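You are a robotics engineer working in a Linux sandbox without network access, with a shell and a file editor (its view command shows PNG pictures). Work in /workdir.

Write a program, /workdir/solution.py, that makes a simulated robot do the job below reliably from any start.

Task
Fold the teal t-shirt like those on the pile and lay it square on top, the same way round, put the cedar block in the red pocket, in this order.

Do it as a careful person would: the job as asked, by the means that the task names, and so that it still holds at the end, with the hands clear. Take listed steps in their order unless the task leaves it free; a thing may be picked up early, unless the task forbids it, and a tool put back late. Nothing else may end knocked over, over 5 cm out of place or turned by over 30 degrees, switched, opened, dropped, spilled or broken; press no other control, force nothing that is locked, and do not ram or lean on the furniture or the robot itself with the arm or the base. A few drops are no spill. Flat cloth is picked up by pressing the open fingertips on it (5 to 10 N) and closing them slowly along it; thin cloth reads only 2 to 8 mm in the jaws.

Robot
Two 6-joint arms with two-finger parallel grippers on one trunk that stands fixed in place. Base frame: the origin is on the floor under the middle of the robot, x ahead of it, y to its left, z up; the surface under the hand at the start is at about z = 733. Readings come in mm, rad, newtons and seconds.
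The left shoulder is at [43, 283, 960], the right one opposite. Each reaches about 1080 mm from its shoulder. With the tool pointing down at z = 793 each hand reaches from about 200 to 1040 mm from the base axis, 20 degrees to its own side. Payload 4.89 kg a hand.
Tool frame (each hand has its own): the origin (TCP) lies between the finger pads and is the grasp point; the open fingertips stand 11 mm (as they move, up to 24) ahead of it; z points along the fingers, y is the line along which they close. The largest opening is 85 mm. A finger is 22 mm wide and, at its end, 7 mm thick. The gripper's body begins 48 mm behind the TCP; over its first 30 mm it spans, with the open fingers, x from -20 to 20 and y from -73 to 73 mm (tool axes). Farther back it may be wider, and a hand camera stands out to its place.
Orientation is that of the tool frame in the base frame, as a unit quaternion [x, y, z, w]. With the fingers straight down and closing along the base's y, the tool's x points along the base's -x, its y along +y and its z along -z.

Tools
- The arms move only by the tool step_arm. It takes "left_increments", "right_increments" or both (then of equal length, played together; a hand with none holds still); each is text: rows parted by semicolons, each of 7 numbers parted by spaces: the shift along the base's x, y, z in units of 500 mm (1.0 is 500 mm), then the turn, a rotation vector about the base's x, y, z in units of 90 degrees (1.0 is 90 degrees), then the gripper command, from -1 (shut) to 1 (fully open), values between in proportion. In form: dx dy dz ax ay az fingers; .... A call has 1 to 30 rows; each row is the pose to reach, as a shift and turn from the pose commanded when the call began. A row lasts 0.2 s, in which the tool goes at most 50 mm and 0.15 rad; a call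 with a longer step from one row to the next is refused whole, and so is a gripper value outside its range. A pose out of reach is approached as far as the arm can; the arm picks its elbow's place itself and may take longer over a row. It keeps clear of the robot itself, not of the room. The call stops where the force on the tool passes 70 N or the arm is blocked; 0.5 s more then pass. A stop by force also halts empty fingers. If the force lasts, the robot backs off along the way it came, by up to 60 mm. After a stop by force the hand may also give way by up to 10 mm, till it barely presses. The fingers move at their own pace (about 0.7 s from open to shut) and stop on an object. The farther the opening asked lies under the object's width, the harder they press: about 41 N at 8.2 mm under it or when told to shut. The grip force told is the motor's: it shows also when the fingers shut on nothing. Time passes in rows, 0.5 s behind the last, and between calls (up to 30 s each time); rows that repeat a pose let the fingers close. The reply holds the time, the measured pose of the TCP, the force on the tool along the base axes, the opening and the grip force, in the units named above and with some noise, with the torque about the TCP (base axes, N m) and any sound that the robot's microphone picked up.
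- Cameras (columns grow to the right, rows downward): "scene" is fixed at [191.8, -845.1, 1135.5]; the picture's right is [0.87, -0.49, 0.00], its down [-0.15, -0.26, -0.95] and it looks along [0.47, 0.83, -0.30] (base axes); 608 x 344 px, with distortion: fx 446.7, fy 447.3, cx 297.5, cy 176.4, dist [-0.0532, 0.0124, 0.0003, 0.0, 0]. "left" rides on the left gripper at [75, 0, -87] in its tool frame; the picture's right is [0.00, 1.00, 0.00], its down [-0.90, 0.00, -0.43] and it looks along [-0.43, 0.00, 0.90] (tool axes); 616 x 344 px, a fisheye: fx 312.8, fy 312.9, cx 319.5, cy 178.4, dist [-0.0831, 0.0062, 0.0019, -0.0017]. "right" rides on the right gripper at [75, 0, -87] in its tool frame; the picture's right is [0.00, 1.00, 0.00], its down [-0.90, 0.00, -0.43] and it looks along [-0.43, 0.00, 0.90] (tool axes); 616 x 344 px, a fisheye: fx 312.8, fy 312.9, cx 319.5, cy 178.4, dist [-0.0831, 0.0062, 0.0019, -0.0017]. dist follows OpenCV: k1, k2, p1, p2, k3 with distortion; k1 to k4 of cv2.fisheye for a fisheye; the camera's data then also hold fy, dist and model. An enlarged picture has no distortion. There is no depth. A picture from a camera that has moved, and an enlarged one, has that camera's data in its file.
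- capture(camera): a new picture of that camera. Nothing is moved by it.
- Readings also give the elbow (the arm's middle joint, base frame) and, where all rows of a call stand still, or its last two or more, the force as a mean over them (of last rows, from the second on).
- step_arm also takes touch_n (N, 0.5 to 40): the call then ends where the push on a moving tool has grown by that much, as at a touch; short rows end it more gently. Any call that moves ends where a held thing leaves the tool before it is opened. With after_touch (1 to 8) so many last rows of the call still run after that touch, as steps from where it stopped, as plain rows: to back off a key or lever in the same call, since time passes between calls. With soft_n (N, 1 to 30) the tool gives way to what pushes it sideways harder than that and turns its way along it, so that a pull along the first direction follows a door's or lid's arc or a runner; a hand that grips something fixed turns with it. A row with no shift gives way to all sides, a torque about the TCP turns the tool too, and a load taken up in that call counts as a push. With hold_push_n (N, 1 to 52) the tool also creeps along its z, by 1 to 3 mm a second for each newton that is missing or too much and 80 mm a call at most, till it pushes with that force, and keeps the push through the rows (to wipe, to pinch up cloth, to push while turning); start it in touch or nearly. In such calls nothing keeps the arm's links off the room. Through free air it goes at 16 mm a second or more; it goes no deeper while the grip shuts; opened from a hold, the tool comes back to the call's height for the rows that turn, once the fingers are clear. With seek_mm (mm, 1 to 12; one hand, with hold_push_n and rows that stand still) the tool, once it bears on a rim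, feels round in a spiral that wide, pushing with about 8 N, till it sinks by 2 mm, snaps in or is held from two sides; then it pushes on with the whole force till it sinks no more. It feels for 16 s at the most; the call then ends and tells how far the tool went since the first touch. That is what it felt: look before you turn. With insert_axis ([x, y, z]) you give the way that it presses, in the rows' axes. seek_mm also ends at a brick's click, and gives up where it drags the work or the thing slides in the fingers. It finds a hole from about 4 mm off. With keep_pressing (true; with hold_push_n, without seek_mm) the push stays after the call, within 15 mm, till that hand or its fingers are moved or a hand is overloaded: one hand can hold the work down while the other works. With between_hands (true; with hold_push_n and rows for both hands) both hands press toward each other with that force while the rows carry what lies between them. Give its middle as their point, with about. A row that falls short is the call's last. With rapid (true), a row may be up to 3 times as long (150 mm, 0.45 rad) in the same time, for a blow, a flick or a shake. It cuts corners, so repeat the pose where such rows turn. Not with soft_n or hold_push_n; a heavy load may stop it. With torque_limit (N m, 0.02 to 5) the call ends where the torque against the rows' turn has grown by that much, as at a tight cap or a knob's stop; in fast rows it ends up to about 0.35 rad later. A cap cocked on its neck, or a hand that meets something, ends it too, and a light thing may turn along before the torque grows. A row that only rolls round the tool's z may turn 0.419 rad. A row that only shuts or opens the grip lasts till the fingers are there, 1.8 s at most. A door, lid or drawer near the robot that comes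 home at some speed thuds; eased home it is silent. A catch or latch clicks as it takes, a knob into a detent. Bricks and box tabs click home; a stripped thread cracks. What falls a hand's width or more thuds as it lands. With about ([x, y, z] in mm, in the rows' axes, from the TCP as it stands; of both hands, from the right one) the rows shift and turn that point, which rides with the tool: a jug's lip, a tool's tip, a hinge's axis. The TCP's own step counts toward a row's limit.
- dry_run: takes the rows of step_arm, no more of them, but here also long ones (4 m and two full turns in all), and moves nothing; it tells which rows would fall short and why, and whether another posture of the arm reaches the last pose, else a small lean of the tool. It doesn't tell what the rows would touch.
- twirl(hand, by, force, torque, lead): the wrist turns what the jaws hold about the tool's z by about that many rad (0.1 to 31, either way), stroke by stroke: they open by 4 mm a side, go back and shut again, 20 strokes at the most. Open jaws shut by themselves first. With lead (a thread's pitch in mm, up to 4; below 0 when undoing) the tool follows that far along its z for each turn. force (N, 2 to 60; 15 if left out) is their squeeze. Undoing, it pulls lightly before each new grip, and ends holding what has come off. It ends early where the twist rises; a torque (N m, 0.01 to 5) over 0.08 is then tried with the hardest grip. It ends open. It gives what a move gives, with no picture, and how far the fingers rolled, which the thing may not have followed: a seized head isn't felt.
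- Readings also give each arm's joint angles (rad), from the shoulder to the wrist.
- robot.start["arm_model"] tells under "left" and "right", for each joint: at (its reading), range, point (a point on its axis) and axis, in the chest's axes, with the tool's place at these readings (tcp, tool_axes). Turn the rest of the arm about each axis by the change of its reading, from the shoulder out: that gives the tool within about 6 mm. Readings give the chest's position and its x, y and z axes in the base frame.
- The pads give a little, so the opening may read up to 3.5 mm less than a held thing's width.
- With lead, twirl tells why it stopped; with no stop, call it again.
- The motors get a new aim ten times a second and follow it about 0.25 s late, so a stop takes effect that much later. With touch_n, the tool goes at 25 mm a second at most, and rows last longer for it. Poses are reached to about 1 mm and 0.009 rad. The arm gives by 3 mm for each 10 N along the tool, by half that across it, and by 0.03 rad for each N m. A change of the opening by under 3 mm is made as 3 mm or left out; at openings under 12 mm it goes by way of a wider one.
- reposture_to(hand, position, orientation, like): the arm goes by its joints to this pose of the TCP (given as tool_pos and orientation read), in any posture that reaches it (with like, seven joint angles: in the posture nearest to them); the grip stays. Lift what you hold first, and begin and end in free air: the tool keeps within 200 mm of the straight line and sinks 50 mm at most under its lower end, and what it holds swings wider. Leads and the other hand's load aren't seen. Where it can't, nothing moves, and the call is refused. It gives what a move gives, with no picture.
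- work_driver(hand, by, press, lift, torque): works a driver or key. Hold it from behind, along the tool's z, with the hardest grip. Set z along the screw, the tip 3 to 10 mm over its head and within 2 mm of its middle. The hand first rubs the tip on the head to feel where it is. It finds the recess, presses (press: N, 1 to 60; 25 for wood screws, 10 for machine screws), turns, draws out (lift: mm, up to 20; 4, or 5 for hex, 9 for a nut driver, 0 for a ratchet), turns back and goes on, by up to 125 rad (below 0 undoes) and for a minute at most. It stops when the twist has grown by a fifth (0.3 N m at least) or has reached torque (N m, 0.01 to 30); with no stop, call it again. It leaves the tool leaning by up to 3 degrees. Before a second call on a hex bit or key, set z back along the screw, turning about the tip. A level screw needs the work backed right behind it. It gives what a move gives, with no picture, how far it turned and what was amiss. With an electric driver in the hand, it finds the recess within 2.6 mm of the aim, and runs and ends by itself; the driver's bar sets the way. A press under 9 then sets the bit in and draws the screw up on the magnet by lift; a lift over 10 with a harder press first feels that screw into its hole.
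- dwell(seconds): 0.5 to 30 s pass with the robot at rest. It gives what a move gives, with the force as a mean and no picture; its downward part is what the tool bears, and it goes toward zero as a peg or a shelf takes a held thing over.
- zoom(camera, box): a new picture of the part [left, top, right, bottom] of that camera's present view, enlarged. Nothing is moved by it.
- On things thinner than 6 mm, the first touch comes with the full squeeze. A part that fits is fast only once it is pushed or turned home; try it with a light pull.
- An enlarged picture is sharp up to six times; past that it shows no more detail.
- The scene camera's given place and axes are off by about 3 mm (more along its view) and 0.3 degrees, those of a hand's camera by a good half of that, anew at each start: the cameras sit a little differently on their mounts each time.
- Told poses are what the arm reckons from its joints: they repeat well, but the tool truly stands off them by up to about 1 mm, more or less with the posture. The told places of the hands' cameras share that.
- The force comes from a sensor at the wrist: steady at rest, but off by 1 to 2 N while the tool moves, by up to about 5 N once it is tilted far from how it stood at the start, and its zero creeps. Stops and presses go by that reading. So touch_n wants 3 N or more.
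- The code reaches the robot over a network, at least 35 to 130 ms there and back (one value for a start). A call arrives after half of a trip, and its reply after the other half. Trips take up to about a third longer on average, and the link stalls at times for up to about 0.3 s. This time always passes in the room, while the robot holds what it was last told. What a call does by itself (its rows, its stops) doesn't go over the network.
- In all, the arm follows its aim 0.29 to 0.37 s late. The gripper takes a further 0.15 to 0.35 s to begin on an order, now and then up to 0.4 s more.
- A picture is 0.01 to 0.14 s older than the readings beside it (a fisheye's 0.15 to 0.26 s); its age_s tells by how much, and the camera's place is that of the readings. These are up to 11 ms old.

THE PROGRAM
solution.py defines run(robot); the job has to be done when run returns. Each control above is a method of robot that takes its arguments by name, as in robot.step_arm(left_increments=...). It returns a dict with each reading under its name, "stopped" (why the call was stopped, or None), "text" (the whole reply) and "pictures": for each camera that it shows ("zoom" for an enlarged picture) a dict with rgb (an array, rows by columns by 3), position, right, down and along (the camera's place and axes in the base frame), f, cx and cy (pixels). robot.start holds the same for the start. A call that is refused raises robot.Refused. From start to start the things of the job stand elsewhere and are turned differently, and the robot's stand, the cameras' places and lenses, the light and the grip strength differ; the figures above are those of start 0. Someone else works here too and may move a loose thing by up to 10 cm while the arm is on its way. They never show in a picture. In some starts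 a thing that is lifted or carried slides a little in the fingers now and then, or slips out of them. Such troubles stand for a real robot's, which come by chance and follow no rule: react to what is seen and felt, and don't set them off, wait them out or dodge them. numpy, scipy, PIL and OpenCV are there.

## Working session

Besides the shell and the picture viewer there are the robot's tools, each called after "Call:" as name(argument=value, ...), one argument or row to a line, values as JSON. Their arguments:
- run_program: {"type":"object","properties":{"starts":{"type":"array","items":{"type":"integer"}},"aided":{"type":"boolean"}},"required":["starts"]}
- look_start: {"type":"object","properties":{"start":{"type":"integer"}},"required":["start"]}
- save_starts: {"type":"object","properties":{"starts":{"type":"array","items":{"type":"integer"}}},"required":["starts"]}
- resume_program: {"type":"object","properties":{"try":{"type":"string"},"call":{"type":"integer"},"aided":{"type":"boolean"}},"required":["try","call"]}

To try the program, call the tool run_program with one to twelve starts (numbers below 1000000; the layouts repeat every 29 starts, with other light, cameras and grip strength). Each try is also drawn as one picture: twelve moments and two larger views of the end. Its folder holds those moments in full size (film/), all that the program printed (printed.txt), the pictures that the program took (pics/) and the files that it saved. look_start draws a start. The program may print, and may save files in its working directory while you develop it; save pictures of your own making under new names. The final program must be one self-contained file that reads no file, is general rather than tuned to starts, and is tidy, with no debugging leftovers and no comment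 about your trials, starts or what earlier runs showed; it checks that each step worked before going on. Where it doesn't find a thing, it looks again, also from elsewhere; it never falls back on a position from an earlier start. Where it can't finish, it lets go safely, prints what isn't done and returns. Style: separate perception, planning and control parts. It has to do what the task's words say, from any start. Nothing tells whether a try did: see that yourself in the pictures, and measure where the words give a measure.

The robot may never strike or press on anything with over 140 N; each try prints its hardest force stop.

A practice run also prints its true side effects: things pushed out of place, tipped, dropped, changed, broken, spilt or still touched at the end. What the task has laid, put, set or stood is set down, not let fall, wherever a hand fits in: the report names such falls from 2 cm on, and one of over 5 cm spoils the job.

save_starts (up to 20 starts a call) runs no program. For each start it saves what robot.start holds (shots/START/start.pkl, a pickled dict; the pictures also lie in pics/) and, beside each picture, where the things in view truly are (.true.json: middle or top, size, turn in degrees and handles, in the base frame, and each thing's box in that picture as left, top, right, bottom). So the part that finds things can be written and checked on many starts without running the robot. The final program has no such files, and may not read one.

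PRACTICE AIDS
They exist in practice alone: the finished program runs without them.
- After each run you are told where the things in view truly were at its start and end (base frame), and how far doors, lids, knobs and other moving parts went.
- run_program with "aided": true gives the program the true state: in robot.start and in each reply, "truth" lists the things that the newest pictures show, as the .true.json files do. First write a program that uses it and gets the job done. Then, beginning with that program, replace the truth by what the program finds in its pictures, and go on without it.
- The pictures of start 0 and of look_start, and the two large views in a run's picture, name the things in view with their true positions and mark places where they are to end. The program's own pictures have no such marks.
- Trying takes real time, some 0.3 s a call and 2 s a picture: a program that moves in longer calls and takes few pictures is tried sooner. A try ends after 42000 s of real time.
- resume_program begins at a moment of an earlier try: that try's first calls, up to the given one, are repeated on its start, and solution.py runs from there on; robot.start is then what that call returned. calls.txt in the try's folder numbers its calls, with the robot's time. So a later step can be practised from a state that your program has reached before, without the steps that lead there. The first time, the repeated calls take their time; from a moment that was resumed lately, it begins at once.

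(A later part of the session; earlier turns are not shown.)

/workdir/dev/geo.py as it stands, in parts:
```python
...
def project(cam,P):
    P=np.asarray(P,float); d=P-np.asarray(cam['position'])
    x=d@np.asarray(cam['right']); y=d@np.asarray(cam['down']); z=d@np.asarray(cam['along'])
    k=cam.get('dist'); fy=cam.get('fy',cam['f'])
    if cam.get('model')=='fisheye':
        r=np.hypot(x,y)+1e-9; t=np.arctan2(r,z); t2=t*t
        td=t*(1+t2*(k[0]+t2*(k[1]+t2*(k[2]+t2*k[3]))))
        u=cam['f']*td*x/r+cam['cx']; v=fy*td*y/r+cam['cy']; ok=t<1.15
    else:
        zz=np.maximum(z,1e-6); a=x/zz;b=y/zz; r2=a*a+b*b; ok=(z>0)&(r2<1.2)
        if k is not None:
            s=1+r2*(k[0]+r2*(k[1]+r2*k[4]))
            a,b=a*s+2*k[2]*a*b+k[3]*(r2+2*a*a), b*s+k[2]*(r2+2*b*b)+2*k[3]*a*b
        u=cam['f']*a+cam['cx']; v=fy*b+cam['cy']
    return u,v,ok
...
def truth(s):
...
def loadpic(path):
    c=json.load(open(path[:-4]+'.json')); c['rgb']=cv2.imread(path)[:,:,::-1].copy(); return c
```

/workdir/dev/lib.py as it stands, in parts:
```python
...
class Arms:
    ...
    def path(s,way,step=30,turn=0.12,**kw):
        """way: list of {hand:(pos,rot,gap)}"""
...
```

View /workdir/dev/v.jpg

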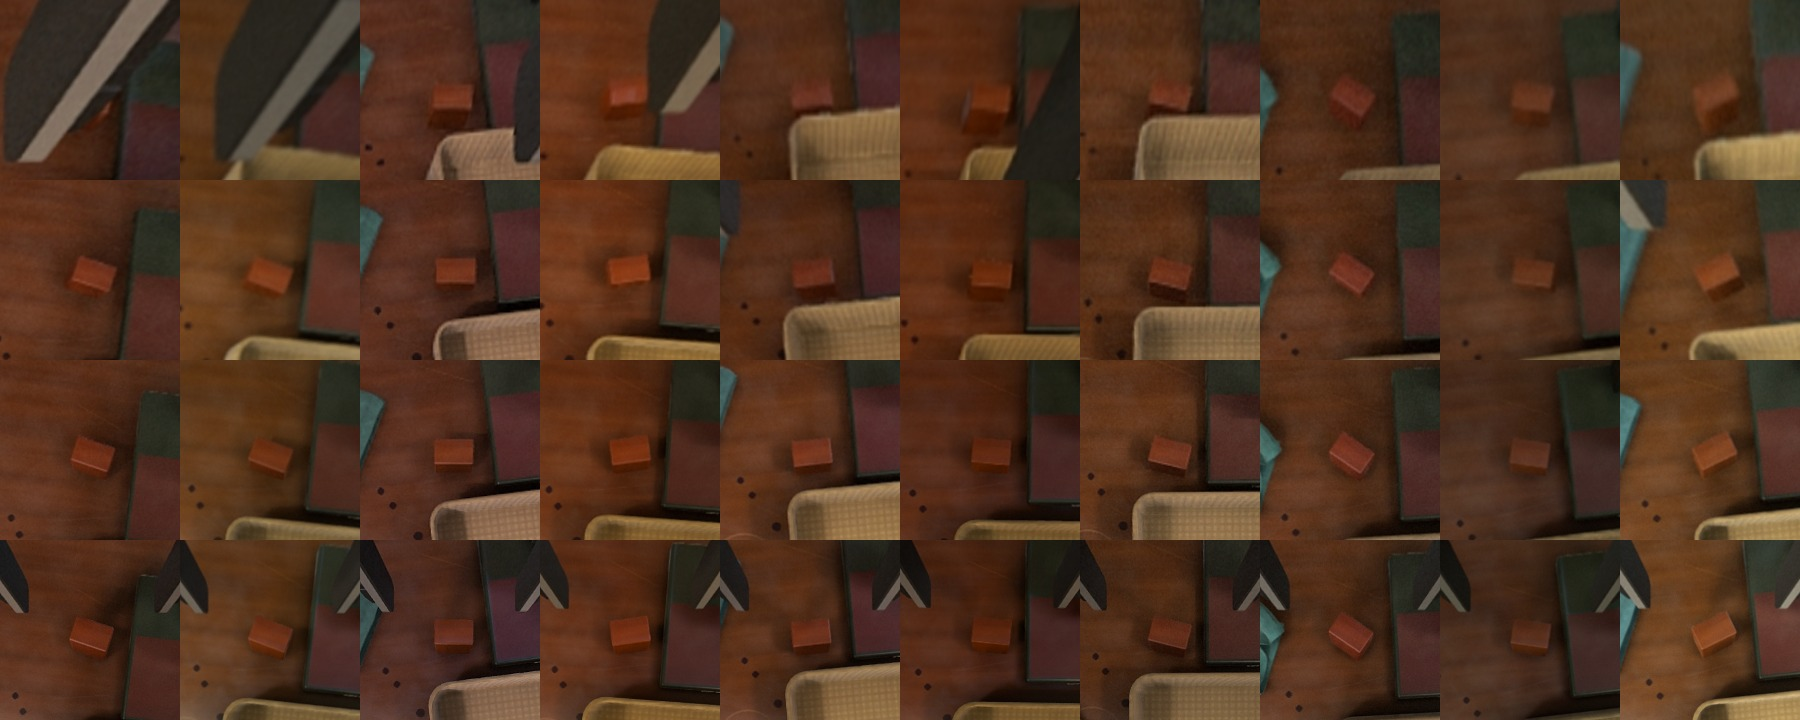

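```bash
cd /workdir && mkdir -p dev/parts && cat > dev/parts/a_head.py <<'E'
"""Fold the teal t-shirt, lay it on the pile, then put the cedar block in the red pocket.

The shirt is folded in four moves:
  1. Both hands lift it by one fold line and lay it face down across the desk. That shakes it
     out and leaves the first side folded in.
  2. They fold the second side in, by its sleeve and its hem corner.
  3. They bring the hem up to the shoulders.
  4. The left hand gathers that fold into a stiff ridge and turns the packet over onto the pile.

Lengths are in mm and angles in degrees, in the base frame.
"""
from dataclasses import dataclass, replace
from itertools import combinations

import cv2
import numpy as np
from scipy import ndimage
from scipy.optimize import least_squares
from scipy.spatial import cKDTree
from scipy.spatial.transform import Rotation

HANDS = ("left", "right")
SIDE = {"left": 1, "right": -1}
OTHER = {"left": "right", "right": "left"}
UP = np.array([0.0, 0.0, 1.0])
ROUGH_DESK_Z = 733.0
FULL_GAP = 85.0
FINGER_LENGTH = 23.0  # from the TCP to the nearly shut fingertips

# Half the outline of a t-shirt as (way from the hem, way from the middle line); it is scaled to fit.
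HALF_PATTERN = np.array([(0, 0), (0, 166), (278, 166), (250, 203), (346, 252),
                         (408, 160), (436, 72), (450, 56), (437, 28), (435, 0)], float)


class Trouble(Exception):
    """A step did not go as planned."""


def unit(vector):
    return np.asarray(vector, float) / np.linalg.norm(vector)


def heading(vector):
    return float(np.degrees(np.arctan2(vector[1], vector[0])))


def direction(angle):
    return np.array([np.cos(np.radians(angle)), np.sin(np.radians(angle))])


def left_of(vector):
    return np.array([-vector[1], vector[0]])


def wrap(angle, period=360.0):
    return (angle + period / 2) % period - period / 2


def at_height(point, z):
    return np.array([point[0], point[1], z], float)


@dataclass
class Frame:
    """Axes in the plane of the desk."""
    origin: np.ndarray
    along: np.ndarray
    across: np.ndarray

    @staticmethod
    def turned(origin, angle):
        return Frame(np.asarray(origin, float), direction(angle), direction(angle + 90))

    def point(self, along, across=0.0):
        return self.origin + along * self.along + across * self.across

    def local(self, points):
        return (np.asarray(points) - self.origin) @ np.array([self.along, self.across]).T

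    def facing(self, way):
        """The same axes, with `across` on the side of `way`."""
        return self if self.across @ way >= 0 else replace(self, across=-self.across)


E
cat > dev/parts/b_see.py <<'E'
# ---------------------------------------------------------------------------------------------
# Perception
# ---------------------------------------------------------------------------------------------

class Picture:
    """A picture from a hand camera, with the part of it that the gripper leaves clear."""

    def __init__(self, camera, tcp, rotation, gap):
        self.camera = camera
        self.position = np.asarray(camera["position"], float)
        self.rgb = np.asarray(camera["rgb"], np.float32)
        self.clear = np.zeros(self.rgb.shape[:2], np.uint8)
        self.clear[2:-2, 2:-2] = 1
        half = gap / 2
        finger = [(15, half - 4, 28 - gap / 8), (15, half + 11, 28 - gap / 8),
                  (15, half - 4, -30), (22, half + 34, -38)]
        palm = [(22, 0, -34), (22, half + 34, -22), (22, half + 40, -75), (40, 0, -75)]
        for part in (finger, palm):
            for side in (1, -1):
                corners = [(x * face, y * side, z) for x, y, z in part for face in (1, -1)]
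                columns, rows, _ = self.project(tcp + rotation.apply(corners))
                cv2.fillConvexPoly(self.clear, cv2.convexHull(np.int32(np.c_[columns, rows])), 0)

    def project(self, points):
        """Columns and rows of points, and how far they lie off the lens's axis (rad)."""
        camera = self.camera
        x, y, z = ((points - self.position) @ np.asarray(camera[axis]) for axis in ("right", "down", "along"))
        radius = np.hypot(x, y) + 1e-9
        angle = np.arctan2(radius, z)
        bent = angle * np.polyval([*camera["dist"][::-1], 1.0], angle ** 2)
        return (camera["cx"] + camera["f"] * bent * x / radius,
                camera["cy"] + camera["fy"] * bent * y / radius, angle)

    def sample(self, points):
        """Colours at a grid of points, and which of them are in view."""
        columns, rows, angle = (np.float32(values) for values in self.project(points))
        seen = (cv2.remap(self.clear, columns, rows, cv2.INTER_NEAREST) > 0) & (angle < 0.98)
        return cv2.remap(self.rgb, columns, rows, cv2.INTER_LINEAR), seen


class TopView:
    """A level plane seen from above, each cell from the picture that looks at it most steeply."""

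    def __init__(self, pictures, z, frame, reach, cell=2.0):
        self.cell = cell
        along, across = (np.arange(-r, r + cell / 2, cell) for r in np.broadcast_to(reach, 2))
        self.points = frame.origin + along[:, None, None] * frame.along + across[None, :, None] * frame.across
        grid = np.dstack([self.points, np.full(self.points.shape[:2], z)])
        self.rgb = np.zeros(grid.shape, np.float32)
        best = np.zeros(grid.shape[:2])
        for picture in pictures:
            colours, seen = picture.sample(grid)
            steepness = seen * (picture.position[2] - z) / np.linalg.norm(grid - picture.position, axis=2)
            self.rgb[steepness > best] = colours[steepness > best]
            best = np.maximum(best, steepness)
        self.seen = best > 0

    @staticmethod
    def around(pictures, z, centre, reach, cell=2.0):
        return TopView(pictures, z, Frame.turned(centre[:2], 0), reach, cell)

    def teal(self):
        red, green, blue = np.moveaxis(cv2.GaussianBlur(self.rgb, (0, 0), 0.8), 2, 0)
        mask = (green - red > 0.07 * (green + red) + 1) & (blue > 0.62 * green) & (blue < 1.4 * green)
        return ndimage.binary_opening(mask & self.seen)

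    def patches(self, mask, least_area):
        """The connected parts of a mask that are large enough, largest first."""
        labels, _ = ndimage.label(mask)
        areas = np.bincount(labels.ravel())[1:] * self.cell ** 2
        return [labels == k + 1 for k in np.argsort(-areas) if areas[k] >= least_area]

    def cloths(self, least_area=8000):
        """Every teal piece in view, largest first."""
        teal = self.teal()
        ground = np.any([np.zeros_like(teal), *self.patches(self.seen & ~teal, 16000)], axis=0)
        beside_ground = ndimage.binary_dilation(ground) & ndimage.binary_erosion(self.seen, iterations=3)
        pieces = []
        for patch in self.patches(self.seen & ~ground, least_area):
            white = patch & (self.rgb[..., 0] > 1.15 * np.median(self.rgb[patch, 1])) & ~teal
            white &= ndimage.binary_erosion(patch, iterations=4)
            if teal[patch].mean() > 0.4:
                pieces.append(Cloth(self.points[patch], self.points[patch & beside_ground],
                                    self.points[white], self.cell))
        return pieces


@dataclass
class Cloth:
    """Points of a piece of cloth: all over it, on its outline and on its print."""
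    points: np.ndarray
    outline: np.ndarray
    printed: np.ndarray
    cell: float

    @property
    def area(self):
        return len(self.points) * self.cell ** 2

    @property
    def middle(self):
        return self.points.mean(axis=0)

    @property
    def face_up(self):
        return len(self.printed) * self.cell ** 2 > 600


def cloth_near(view, place):
    pieces = [piece for piece in view.cloths() if np.linalg.norm(piece.points - place, axis=1).min() < 110]
    if not pieces:
        raise Trouble("the cloth is not where it was expected")
    return min(pieces, key=lambda piece: np.linalg.norm(piece.middle - place))


def find_shirt_and_pile(view):
    """The spread shirt and the pile are the two teal things with a print; None unless both show."""
    printed = [piece for piece in view.cloths(20000) if piece.face_up]
    if len(printed) < 2 or printed[0].area < 100000:
        return None
    return printed[0], max(printed[1:], key=lambda piece: len(piece.printed))


def print_height(pictures, place, heights):
    """The height at which the pictures agree best on the print near a place."""
    scores = []
    for z in heights:
        views = [TopView.around([picture], z, place, 60) for picture in pictures]
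        matches = []
        for first, second in combinations(views, 2):
            both = first.seen & second.seen
            if both.mean() > 0.5:
                matches.append(np.corrcoef(first.rgb[both, 0], second.rgb[both, 0])[0, 1])
        scores.append(np.mean(matches) if matches else -1.0)
    if max(scores) < 0.3:
        raise Trouble("the pictures do not agree on a height")
    return float(heights[int(np.argmax(scores))])


class Pattern:
    """The outline of a t-shirt, to be laid over outline points."""

    def __init__(self):
        corners = np.vstack([HALF_PATTERN, HALF_PATTERN[-2::-1] * (1, -1)])
        edges = [np.linspace(a, b, int(np.linalg.norm(b - a)), endpoint=False) for a, b in zip(corners, corners[1:])]
        self.points = np.vstack(edges)
        self.normals = np.vstack([np.tile(left_of(unit(edge[1] - edge[0])), (len(edge), 1)) for edge in edges])
        self.tree = cKDTree(self.points)

    def misses(self, frame, scale, outline):
        """How far each point lies outside the pattern."""
        local = frame.local(outline) / scale
        distance, nearest = self.tree.query(local)
        outward = np.sum((local - self.points[nearest]) * self.normals[nearest], axis=1)
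        return scale * np.where(distance < 2, outward, np.copysign(distance, outward))

    def fit(self, frame, scale, outline, free_scale=False):
        """The frame (hem middle, toward the collar) and scale nearest to a guess, and their cost."""
        def unpack(values):
            turned = Frame.turned(values[:2], values[2] / 4)
            size = values[3] / 200 if free_scale else scale
            return replace(turned, origin=turned.point(-220 * size)), size

        values = np.r_[frame.point(220 * scale), 4 * heading(frame.along), 200 * scale]
        for tolerance in (20, 6, 2.5):
            result = least_squares(lambda v: self.misses(*unpack(v), outline), values,
                                   loss="cauchy", f_scale=tolerance, max_nfev=25)
            values = result.x
        fitted, size = unpack(values)
        return fitted.facing(frame.across), size, result.cost


PATTERN = Pattern()


@dataclass
class Shirt:
    """A spread shirt. `rumpled` tells for each side (+1, -1 across) how much outline is out of place."""
    frame: Frame
    scale: float
    rumpled: dict
    cloth: Cloth


def read_shirt(cloth):
    rough = heading(cloth.printed.mean(axis=0) - cloth.middle)
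    guesses = [Frame.turned(cloth.middle - 225 * direction(rough + turn), rough + turn) for turn in (-20, 0, 20)]
    frame, scale, _ = min((PATTERN.fit(guess, 1.0, cloth.outline[::2], free_scale=True) for guess in guesses),
                          key=lambda fit: fit[2])
    astray = np.clip((np.abs(PATTERN.misses(frame, scale, cloth.outline)) - 6) / 10, 0, 1) * cloth.cell
    across = frame.local(cloth.outline)[:, 1]
    return Shirt(frame, scale, {side: float(astray[across * side > 0].sum()) for side in (1, -1)}, cloth)


@dataclass
class Rectangle:
    """A frame in the middle of a thing, with its size along and across."""
    frame: Frame
    length: float
    width: float


def edge_line(local, axis, sign, span):
    """Slope and offset of the outermost edge toward sign * axis, over a span of the other axis."""
    out, run = sign * local[:, axis], local[:, 1 - axis]
    stations = [s for s in np.arange(*span, 4.0) if np.any(np.abs(run - s) <= 2)]
    if len(stations) < 4:
        raise Trouble("an edge is not in view")
    reach = np.array([sign * out[np.abs(run - s) <= 2].max() for s in stations])
    return least_squares(lambda line: np.polyval(line, stations) - reach, [0.0, np.median(reach)],
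                         loss="soft_l1", f_scale=1.5).x


def read_rectangle(points, rough_heading):
    """The rectangle through the straight middle parts of a patch's four edges."""
    centre, _, angle = cv2.minAreaRect(np.float32(points))
    frame = Frame.turned(centre, rough_heading + wrap(angle - rough_heading, 90))
    for _ in range(2):
        local = frame.local(points)
        half = np.ptp(local, axis=0) / 2
        ends = [edge_line(local, 0, sign, (-0.8 * half[1], 0.8 * half[1])) for sign in (1, -1)]
        sides = [edge_line(local, 1, sign, (-0.8 * half[0], 0.8 * half[0])) for sign in (1, -1)]
        slope = np.average([sides[0][0] + sides[1][0], -ends[0][0] - ends[1][0]], weights=half ** 2) / 2
        frame = Frame.turned(frame.point((ends[0][1] + ends[1][1]) / 2, (sides[0][1] + sides[1][1]) / 2),
                             heading(frame.along) + np.degrees(slope))
    return Rectangle(frame, ends[0][1] - ends[1][1], sides[0][1] - sides[1][1])


def chest_sample(pictures, z, shirt):
    """What the shirt looks like where it will show once it is folded."""
    chest = Frame.turned(shirt.frame.point(322 * shirt.scale), heading(shirt.frame.along))
    return TopView(pictures, z, chest, (74, 60)).rgb[..., 0]


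def collar_heading(pictures, z, pile, chest):
    """Which of the pile's four sides has the collar: the turn at which it looks like the shirt's chest."""
    def likeness(angle):
        top = TopView(pictures, z, Frame.turned(pile.frame.origin, angle), (100, 86)).rgb[..., 0]
        return cv2.matchTemplate(top, chest, cv2.TM_CCOEFF_NORMED).max()
    return wrap(max((heading(pile.frame.along) + turn for turn in (0, 90, 180, 270)), key=likeness))


E
cat > dev/offline.py <<'E'
import sys,glob,json,cv2,numpy as np
sys.path.insert(0,'/workdir/dev')
from geo import truth,loadpic
import types
S=types.ModuleType('sol'); sys.modules['sol']=S
exec(compile(''.join(open(f).read() for f in sorted(glob.glob('/workdir/dev/parts/*.py'))),'sol','exec'),S.__dict__)
from scipy.spatial.transform import Rotation as Rot
def pic(f,gap=85):
    c=loadpic(f); R=Rot.align_vectors([c['right'],c['along']],[[0,1,0],[-.4276,0,.904]])[0]
    return S.Picture(c,np.array(c['position'])-R.apply([75,0,-87]),R,gap)
def img(v): return np.ascontiguousarray(np.clip(v.rgb,0,255).astype(np.uint8)[::-1,::-1,::-1])
def dots(im,v,P,col,r=0):
    o=v.points[-1,-1]; a=(v.points[-2,-1]-o)/v.cell**2; b=(v.points[-1,-2]-o)/v.cell**2
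    for p in np.atleast_2d(P): cv2.circle(im,(int(round((p[:2]-o)@b)),int(round((p[:2]-o)@a))),r,col,-1)
def sheet(ims,n,f='/workdir/dev/v.jpg'):
    ims=ims+[ims[0]*0]*(-len(ims)%n); cv2.imwrite(f,np.vstack([np.hstack(ims[i:i+n]) for i in range(0,len(ims),n)]))
E
cat > dev/t1.py <<'E'
from offline import *
import time
o=[]
for s in (0,2,6,8,10,16,18,21,24,25):
    t=truth(s); Z=t['cedar block']['foot_top_z'][0]; t0=time.time()
    P=[pic(f) for f in sorted(glob.glob(f'/workdir/runs/012_start{s}/pics/*t.png'))[:6]]
    v=S.TopView.around(P,735,(760,120),(480,720),3); sh,pl=S.find_shirt_and_pile(v)
    z=S.print_height(P,sh.printed.mean(0),np.arange(710,765,2.)); zp=S.print_height(P,pl.middle,np.arange(745,830,2.))
    v=S.TopView.around(P,Z+3,sh.middle,330); shirt=S.read_shirt(S.cloth_near(v,sh.middle))
    vp=S.TopView.around(P,zp-8,pl.middle,220); r=S.read_rectangle(S.cloth_near(vp,pl.middle).points,0)
    ch=S.chest_sample(P,Z+3,shirt)
    sc=[cv2.matchTemplate(S.TopView(P,zp,S.Frame.turned(r.frame.origin,S.heading(r.frame.along)+a),(100,86)).rgb[...,0],ch,cv2.TM_CCOEFF_NORMED).max() for a in(0,90,180,270)]
    T=t['teal t-shirt']; F=t['folded teal t-shirt']; pc=np.array(F['corners'])[:,:2]; far=pc[np.argsort(pc[:,0])[2:]]
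    print(s,'z%+.0f zp%+.0f'%(z-Z,zp-F['top_z']),'sc %.3f'%shirt.scale,'neck',shirt.frame.local(T['neck'][:2]).round(),{k:round(x) for k,x in shirt.rumpled.items()},'pile %.0f x %.0f'%(r.length,r.width),r.frame.local(F['centre'][:2]).round(),'yaw %.1f/%.1f'%(S.heading(r.frame.along),S.wrap(S.heading(far[0]-far[1]),90)),np.round(sc,2),'%.1fs'%(time.time()-t0))
    im=img(v); dots(im,v,shirt.cloth.outline,(0,255,255)); dots(im,v,[shirt.frame.point(*(p*shirt.scale)) for p in S.PATTERN.points[::4]],(255,0,255)); o.append(im)
sheet(o,5)
E
cd dev && python3 t1.py
```

```text
0 z+7 zp-8 sc 0.996 neck [432.  -4.] {1: 12, -1: 58} pile 213 x 179 [4. 2.] yaw -4.3/-4.0 [0.92 0.57 0.63 0.62] 0.7s
2 z+7 zp-6 sc 0.974 neck [414.  17.] {1: 30, -1: 10} pile 216 x 183 [ 9. -5.] yaw -5.6/-5.3 [0.64 0.49 0.49 0.51] 0.6s
6 z+6 zp-8 sc 0.986 neck [434.   9.] {1: 190, -1: 0} pile 220 x 179 [9. 0.] yaw 5.9/7.1 [0.91 0.65 0.6  0.56] 0.6s
8 z+7 zp-2 sc 0.956 neck [411.   6.] {1: 6, -1: 326} pile 209 x 178 [ 8. -1.] yaw -1.8/-1.2 [0.68 0.53 0.59 0.55] 0.6s
10 z+5 zp-8 sc 0.987 neck [437.  -4.] {1: 2, -1: 9} pile 219 x 183 [14. -3.] yaw 6.7/6.5 [0.93 0.55 0.6  0.59] 0.5s
16 z+4 zp-7 sc 1.005 neck [439.   2.] {1: 131, -1: 0} pile 220 x 184 [ 9. -5.] yaw 2.3/2.2 [0.91 0.56 0.61 0.67] 0.5s
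18 z+9 zp-3 sc 0.996 neck [435.   5.] {1: 17, -1: 0} pile 210 x 183 [13. -3.] yaw 1.4/3.1 [0.91 0.59 0.6  0.57] 0.5s
21 z+5 zp-8 sc 0.989 neck [433.  -3.] {1: 2, -1: 26} pile 221 x 185 [ 8. -1.] yaw 2.7/3.4 [0.92 0.54 0.62 0.62] 0.5s
24 z+7 zp-6 sc 0.996 neck [430.   4.] {1: 132, -1: 3} pile 219 x 185 [10. -6.] yaw 8.6/9.3 [0.93 0.6  0.58 0.57] 0.5s
25 z+5 zp-4 sc 0.980 neck [430.   2.] {1: 6, -1: 54} pile 225 x 188 [14. -0.] yaw 8.1/9.3 [0.94 0.57 0.61 0.64] 0.5s
```

View /workdir/dev/v.jpg

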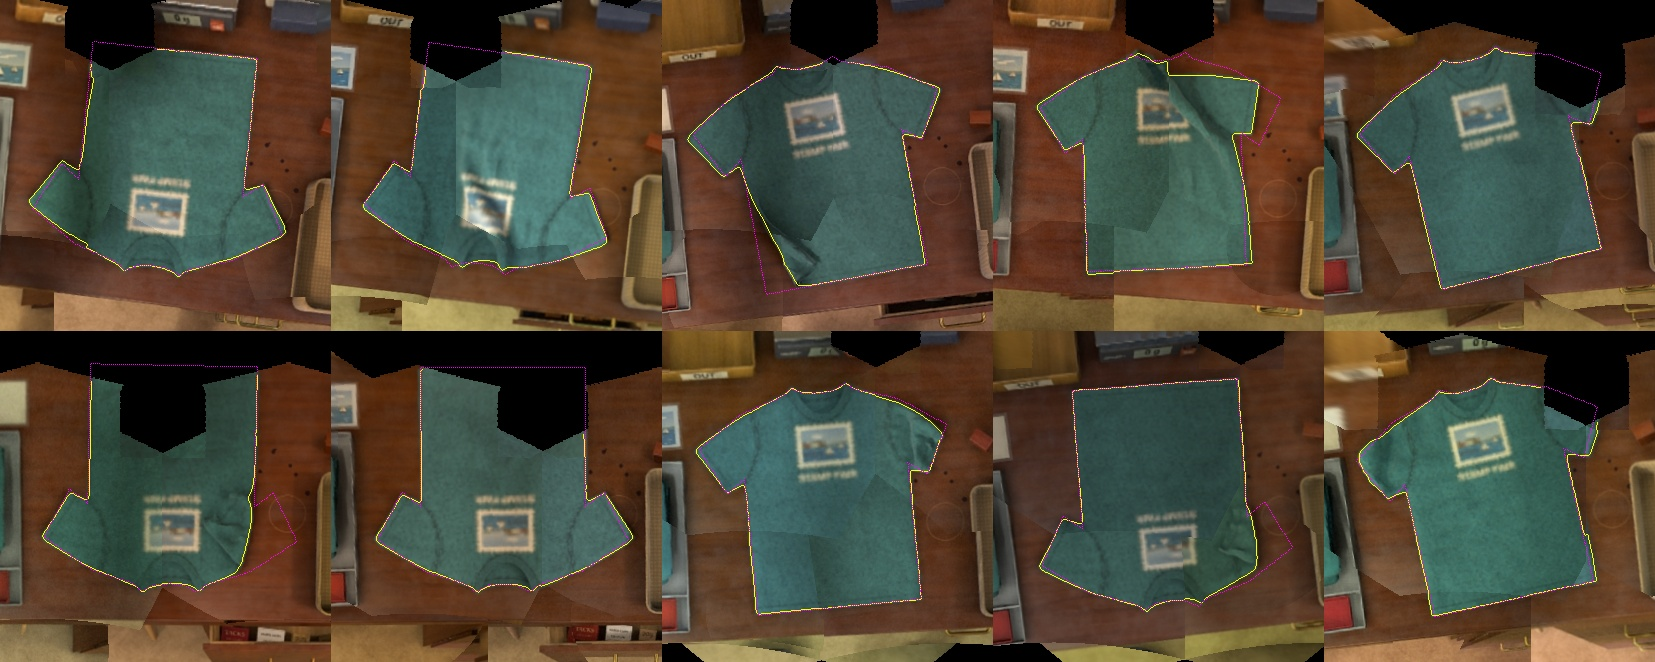

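```bash
cd /workdir && cat >> dev/parts/b_see.py <<'E'
def cloth_has_moved(before, now, z, place):
    """Whether new pictures show cloth where the old ones showed none, or the other way round."""
    old, new = (TopView.around(pictures, z, place, 130) for pictures in (before, now))
    old_teal, new_teal = old.teal(), new.teal()
    changed = ndimage.binary_opening((old_teal ^ new_teal) & old.seen & new.seen, iterations=3)
    return changed.sum() * old.cell ** 2 > 1500


def find_pocket(pictures, z, near):
    """The deep red rectangle near the pile, with its long side along; None if it does not show."""
    view = TopView.around(pictures, z, near, 330)
    red, green, blue = np.moveaxis(cv2.GaussianBlur(view.rgb, (0, 0), 1) + 4, 2, 0)
    redness = np.log(red / green)
    grey = (np.abs(redness) < 0.3) & (np.abs(np.log(blue / green)) < 0.35) & view.seen
    found = []
    for level in np.arange(0.5, 1.3, 0.1):
        for patch in view.patches(ndimage.binary_opening(redness > level, iterations=2), 3500):
            patch = ndimage.binary_fill_holes(patch)
            centre, size, angle = cv2.minAreaRect(np.float32(view.points[patch]))
            rim = ndimage.binary_dilation(patch, iterations=8) & ~patch
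            filled = patch.sum() * view.cell ** 2 / np.prod(np.add(size, view.cell))
            if 85 < max(size) < 135 and 42 < min(size) < 80 and filled > 0.8 and view.seen[rim].all() \
                    and grey[rim].mean() > 0.1:
                found.append(Rectangle(Frame.turned(centre, angle + 90 * (size[1] > size[0])), max(size), min(size)))
    return found[len(found) // 2] if found else None


@dataclass
class Block:
    frame: Frame  # along its longer side
    size: tuple  # length, width, height
    contrast: float


def face_contrast(picture, z, frame, reach, cell, length, width):
    """For each cell: by how much a rectangle there is redder than what lies beyond each of its sides."""
    view = TopView([picture], z, frame, reach, cell)
    red, green, blue = np.moveaxis(view.rgb + 3, 2, 0)
    glow = np.log(np.maximum(red - 0.6 * green, 5))

    def mean(image, size, shift=(0, 0)):
        smooth = ndimage.uniform_filter(image, [2 * int(s / cell / 2) + 1 for s in size])
        return ndimage.shift(smooth, -np.array(shift) / cell, order=1)

    steps = []
    for sign in (1, -1):
        for size, way, half in (((4, 0.8 * width), (sign, 0), length / 2), ((0.8 * length, 4), (0, sign), width / 2)):
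            inner, outer = (mean(glow, size, np.multiply(way, half + offset)) for offset in (-3, 3))
            steps.append(np.minimum(inner - outer, 0.5))
    face = (0.8 * length, 0.8 * width)
    cedar = (mean(np.log(red / green), face) > 0.45) & (mean(np.log(green / blue), face) > 0.1)
    whole = mean(np.float32(view.seen), (length + 12, width + 12)) > 0.99
    return (0.7 * np.min(steps, axis=0) + 0.3 * np.mean(steps, axis=0)) * cedar * whole, whole, view.points


def find_block(pictures, ground_z, near, reach, stances):
    """The block's top face, as a small orange rectangle on which the pictures agree; None if there is none."""
    def search(centre, reach, cell, angles, stances):
        best = None
        for size in stances:
            for angle in angles:
                frame = Frame.turned(centre, angle)
                looks = [face_contrast(p, ground_z + size[2], frame, reach, cell, *size[:2]) for p in pictures]
                score = sum(look[0] for look in looks) / (sum(look[1] for look in looks) + 0.3)
                peak = np.unravel_index(np.argmax(score), score.shape)
                if best is None or score[peak] > best.contrast:
                    best = Block(Frame.turned(looks[0][2][peak], angle), size, float(score[peak]))
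        return best

    rough = search(near, reach, 2.5, range(0, 180, 20), stances)
    block = search(rough.frame.origin, 42, 1.0, heading(rough.frame.along) + np.arange(-15, 16, 3), stances)
    return block if block.contrast > 0.1 else None


E
cat > dev/t2.py <<'E'
from offline import *
import time
ST=[(40,26,28),(40,28,26),(28,26,40)]
E=[]
for s in (0,2,6,8,10,16,18,21,24,25):
    t=truth(s); B=t['cedar block']; Z=B['foot_top_z'][0]; b=np.array(B['centre'][:2])
    fs=sorted(glob.glob(f'/workdir/runs/012_start{s}/pics/*t.png')); P=[pic(f) for f in fs]; R=P[1::2]; L=P[::2]
    def f(k): return 'none' if k is None else '%s %.0f c%.2f h%d'%((k.frame.origin-b).round(),S.wrap(S.heading(k.frame.along)-B['yaw']-90,180),k.contrast,k.size[2])
    t0=time.time(); k=S.find_block(P[:6],Z,np.array(t['teal t-shirt']['centre'][:2]),480,ST[:1]); dt=time.time()-t0
    fp=S.find_block(P[:6],Z,b+[0,550],360,ST)
    pk=[S.find_pocket(p,Z+12,t['folded teal t-shirt']['centre']) for p in (P[:6],L[4:])]
    print(s,f(k),'%.1fs'%dt,'|',f(S.find_block(R[3:4],Z,b+30,170,ST)),'|',f(S.find_block(R[4:],Z,b+30,150,ST)),'| FP',fp and round(fp.contrast,2),'| pk',[p and ((p.frame.origin-t['red pocket']['top'][:2]).round().tolist(),round(S.wrap(S.heading(p.frame.along)-t['red pocket']['yaw'],180))) for p in pk])
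    if s in(10,18):
        T=t['teal t-shirt']; o=np.mean(T['own_corners'][:2],0)[:2]; F=S.Frame.turned(o,S.heading(T['neck'][:2]-o))
        l=F.local(S.cloth_near(S.TopView.around(P[:6],Z+3,T['centre'],330,1.),T['centre'][:2]).outline); l[:,1]=abs(l[:,1]); E.append(l)
E=np.vstack(E); H=S.HALF_PATTERN.copy()
def res(x):
    Q=np.vstack([H[:2],x.reshape(-1,2),H[-1:]]); a=Q[:-1]; d=Q[1:]-a
    tt=np.clip(((E[:,None]-a)*d).sum(2)/(d*d).sum(1),0,1); return np.r_[np.linalg.norm(E[:,None]-a-tt[...,None]*d,axis=2).min(1),.1*(x-H[2:-1].ravel())]
print(S.least_squares(res,H[2:-1].ravel(),loss='soft_l1').x.reshape(-1,2).round().tolist())
E
cd dev && python3 t2.py
```

```text
0 [-5. -3.] 3 c0.22 h28 2.4s | [  40. -198.] -25 c0.18 h26 | [-8. -1.] 12 c0.25 h26 | FP 0.34 | pk [([1.0, -2.0], -1), ([-0.0, -3.0], 0)]
2 [  70. -204.] -20 c0.10 h28 2.3s | [-5. -1.] 2 c0.27 h28 | [-5.  2.] 2 c0.23 h26 | FP 0.13 | pk [([-2.0, 1.0], 1), ([-2.0, -1.0], 0)]
6 [-1. -6.] -3 c0.24 h28 2.3s | [-2. -4.] 2 c0.35 h28 | [-3. -4.] 0 c0.29 h28 | FP 0.24 | pk [([-3.0, -2.0], 0), ([-2.0, -2.0], 0)]
8 [-1.  4.] -1 c0.20 h28 2.4s | [-1.  2.] 2 c0.28 h28 | [-1. -1.] 2 c0.28 h28 | FP 0.11 | pk [([-2.0, -1.0], 0), ([-1.0, -1.0], 0)]
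10 [-3. -1.] 4 c0.24 h28 2.3s | [-3. -0.] 1 c0.30 h28 | [-3. -0.] 1 c0.25 h28 | FP None | pk [([-5.0, -1.0], 0), ([-4.0, -1.0], 1)]
16 [-5.  1.] -5 c0.15 h28 2.2s | [-2. -2.] 1 c0.22 h28 | [-1. -2.] 1 c0.21 h26 | FP 0.11 | pk [([-1.0, 1.0], -1), ([-2.0, -0.0], -1)]
18 [-2.  2.] -2 c0.26 h28 2.4s | [-3. -1.] -2 c0.31 h28 | [-3.  0.] 1 c0.29 h28 | FP 0.21 | pk [([-1.0, -1.0], -2), ([0.0, -1.0], 0)]
21 [-4. -0.] 1 c0.21 h28 2.2s | [-4.  1.] -8 c0.30 h26 | [-4.  1.] -5 c0.33 h26 | FP None | pk [([1.0, -1.0], 0), ([1.0, -1.0], 0)]
24 [-5. -3.] 1 c0.20 h28 2.2s | [-5.  0.] 7 c0.21 h26 | [-5. -1.] 7 c0.23 h26 | FP None | pk [None, ([-4.0, -2.0], 0)]
25 [ 116. -113.] -81 c0.16 h28 2.2s | [-1. -3.] 1 c0.27 h28 | [-1. -3.] 1 c0.26 h28 | FP None | pk [([-1.0, -1.0], 0), ([-2.0, -0.0], 0)]
[[267.0, 165.0], [247.0, 205.0], [342.0, 261.0], [401.0, 161.0], [439.0, 52.0], [456.0, 88.0], [427.0, 10.0]]
```

```bash
cd /workdir && python3 - <<'E'
p='dev/parts/a_head.py'; s=open(p).read()
s=s.replace("""(278, 166), (250, 203), (346, 252),
                         (408, 160), (436, 72), (450, 56),""","""(268, 166), (247, 205), (343, 257),
                         (402, 161), (433, 72), (448, 56),""")
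open(p,'w').write(s)
p='dev/parts/b_see.py'; s=open(p).read()
i=s.index('def face_contrast')
s=s[:i]+'''def face_contrast(view, length, width):
    """For each cell: by how much an orange rectangle there stands out from the wood on all four sides."""
    red, green, blue = np.moveaxis(np.log(view.rgb + 3), 2, 0)
    glow = 1.5 * red - 0.5 * green
    wood = np.float32((red - green > 0.2) & view.seen)

    def mean(image, size, shift=(0, 0)):
        smooth = ndimage.uniform_filter(image, [2 * int(s / view.cell / 2) + 1 for s in size])
        return ndimage.shift(smooth, -np.array(shift) / view.cell, order=1) if np.any(shift) else smooth

    steps = []
    for sign in (1, -1):
        for size, way, half in (((4, 0.8 * width), (sign, 0), length / 2), ((0.8 * length, 4), (0, sign), width / 2)):
            inner, outer = (mean(glow, size, np.multiply(way, half + offset)) for offset in (-3, 3))
            steps.append(np.minimum(inner - outer, 0.5))
    face, border, round_about = (0.8 * length, 0.8 * width), (length + 12, width + 12), (100, 100)
    wood_redness = mean((red - green) * wood, round_about) / (mean(wood, round_about) + 1e-6)
    cedar = (mean(red - green, face) > np.maximum(wood_redness + 0.02, 0.4)) & (mean(green - blue, face) > 0.12)
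    even = mean(glow ** 2, face) - mean(glow, face) ** 2 < 0.1 ** 2
    whole = mean(np.float32(view.seen), border) > 0.99
    fits = cedar & even & whole & (mean(wood, border) > 0.85)
    return (0.7 * np.min(steps, axis=0) + 0.3 * np.mean(steps, axis=0)) * fits, whole


def best_face(pictures, ground_z, near, reach, cell, angles, stances, skip=()):
    """The place, turn and stance of the block on which the pictures agree best, away from places to skip."""
    best = None
    for size in stances:
        for angle in angles:
            views = [TopView([p], ground_z + size[2], Frame.turned(near, angle), reach, cell) for p in pictures]
            contrasts, wholes = zip(*(face_contrast(view, *size[:2]) for view in views))
            score = sum(contrasts) / np.maximum(sum(wholes), min(len(pictures), 2))
            for place in skip:
                score[np.linalg.norm(views[0].points - place, axis=2) < 40] = 0
            peak = np.unravel_index(np.argmax(score), score.shape)
            if best is None or score[peak] > best.contrast:
                best = Block(Frame.turned(views[0].points[peak], angle), size, float(score[peak]))
    return best


def find_block(pictures, ground_z, near, reach, skip=()):
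    """The block within reach of a place, by its top face; None if it does not show."""
    rough = best_face(pictures, ground_z, near, reach, 2.5, range(0, 180, 20), BLOCK_STANCES[::2], skip)
    angles = heading(rough.frame.along) + np.arange(-15, 16, 3)
    block = best_face(pictures, ground_z, rough.frame.origin, 44, 1.0, angles, BLOCK_STANCES)
    return block if block.contrast > 0.08 else None


'''
open(p,'w').write(s)
p='dev/parts/a_head.py'; s=open(p).read()
s=s.replace("\n\nclass Trouble","# Length, width and height of the block, by the face that it lies on.\nBLOCK_STANCES = ((40, 26, 28), (40, 28, 26), (28, 26, 40))\n\n\nclass Trouble",1)
open(p,'w').write(s)
s=open('dev/t2.py').read().replace(',ST[:1])',')').replace(',ST)',')'); s=s[:s.index('    if s in(10')]; open('dev/t2.py','w').write(s)
E
cd dev && python3 t2.py | sed 's/| pk.*//'
```

```text
0 [-4. -4.] 6 c0.23 h26 4.4s | [-7. -2.] 9 c0.33 h26 | [-7. -1.] 17 c0.34 h26 | FP 0.08 
2 [-5.  1.] 0 c0.17 h26 4.2s | [-5. -1.] 2 c0.34 h28 | [-5.  2.] 2 c0.30 h26 | FP None 
6 [-2. -5.] -3 c0.24 h28 4.1s | [-1. -4.] 2 c0.46 h28 | [-2. -5.] 2 c0.40 h28 | FP None 
8 [0. 4.] -1 c0.18 h28 4.3s | [-1.  2.] 2 c0.38 h28 | [-1. -1.] 2 c0.36 h28 | FP 0.12 
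10 [-3. -1.] -2 c0.21 h28 4.5s | [-3. -0.] 1 c0.40 h28 | [-3. -0.] 1 c0.33 h28 | FP None 
16 [-4.  0.] -14 c0.18 h26 4.2s | [-2. -3.] 7 c0.28 h28 | [-2. -2.] 4 c0.28 h26 | FP None 
18 [-2.  2.] 1 c0.29 h28 4.3s | [-3. -1.] -2 c0.41 h28 | [-3.  0.] 1 c0.39 h28 | FP 0.13 
21 [-2. -0.] 4 c0.23 h26 4.2s | [-4.  1.] -8 c0.40 h26 | [-3.  1.] -7 c0.43 h26 | FP 0.12 
24 [  73. -120.] -65 c0.12 h26 4.3s | [-5.  0.] 7 c0.27 h26 | [-5. -1.] 4 c0.31 h26 | FP None 
25 [ 135. -118.] -88 c0.10 h26 4.1s | [-1. -3.] 1 c0.34 h28 | [-1. -3.] 1 c0.34 h28 | FP 0.09 
```

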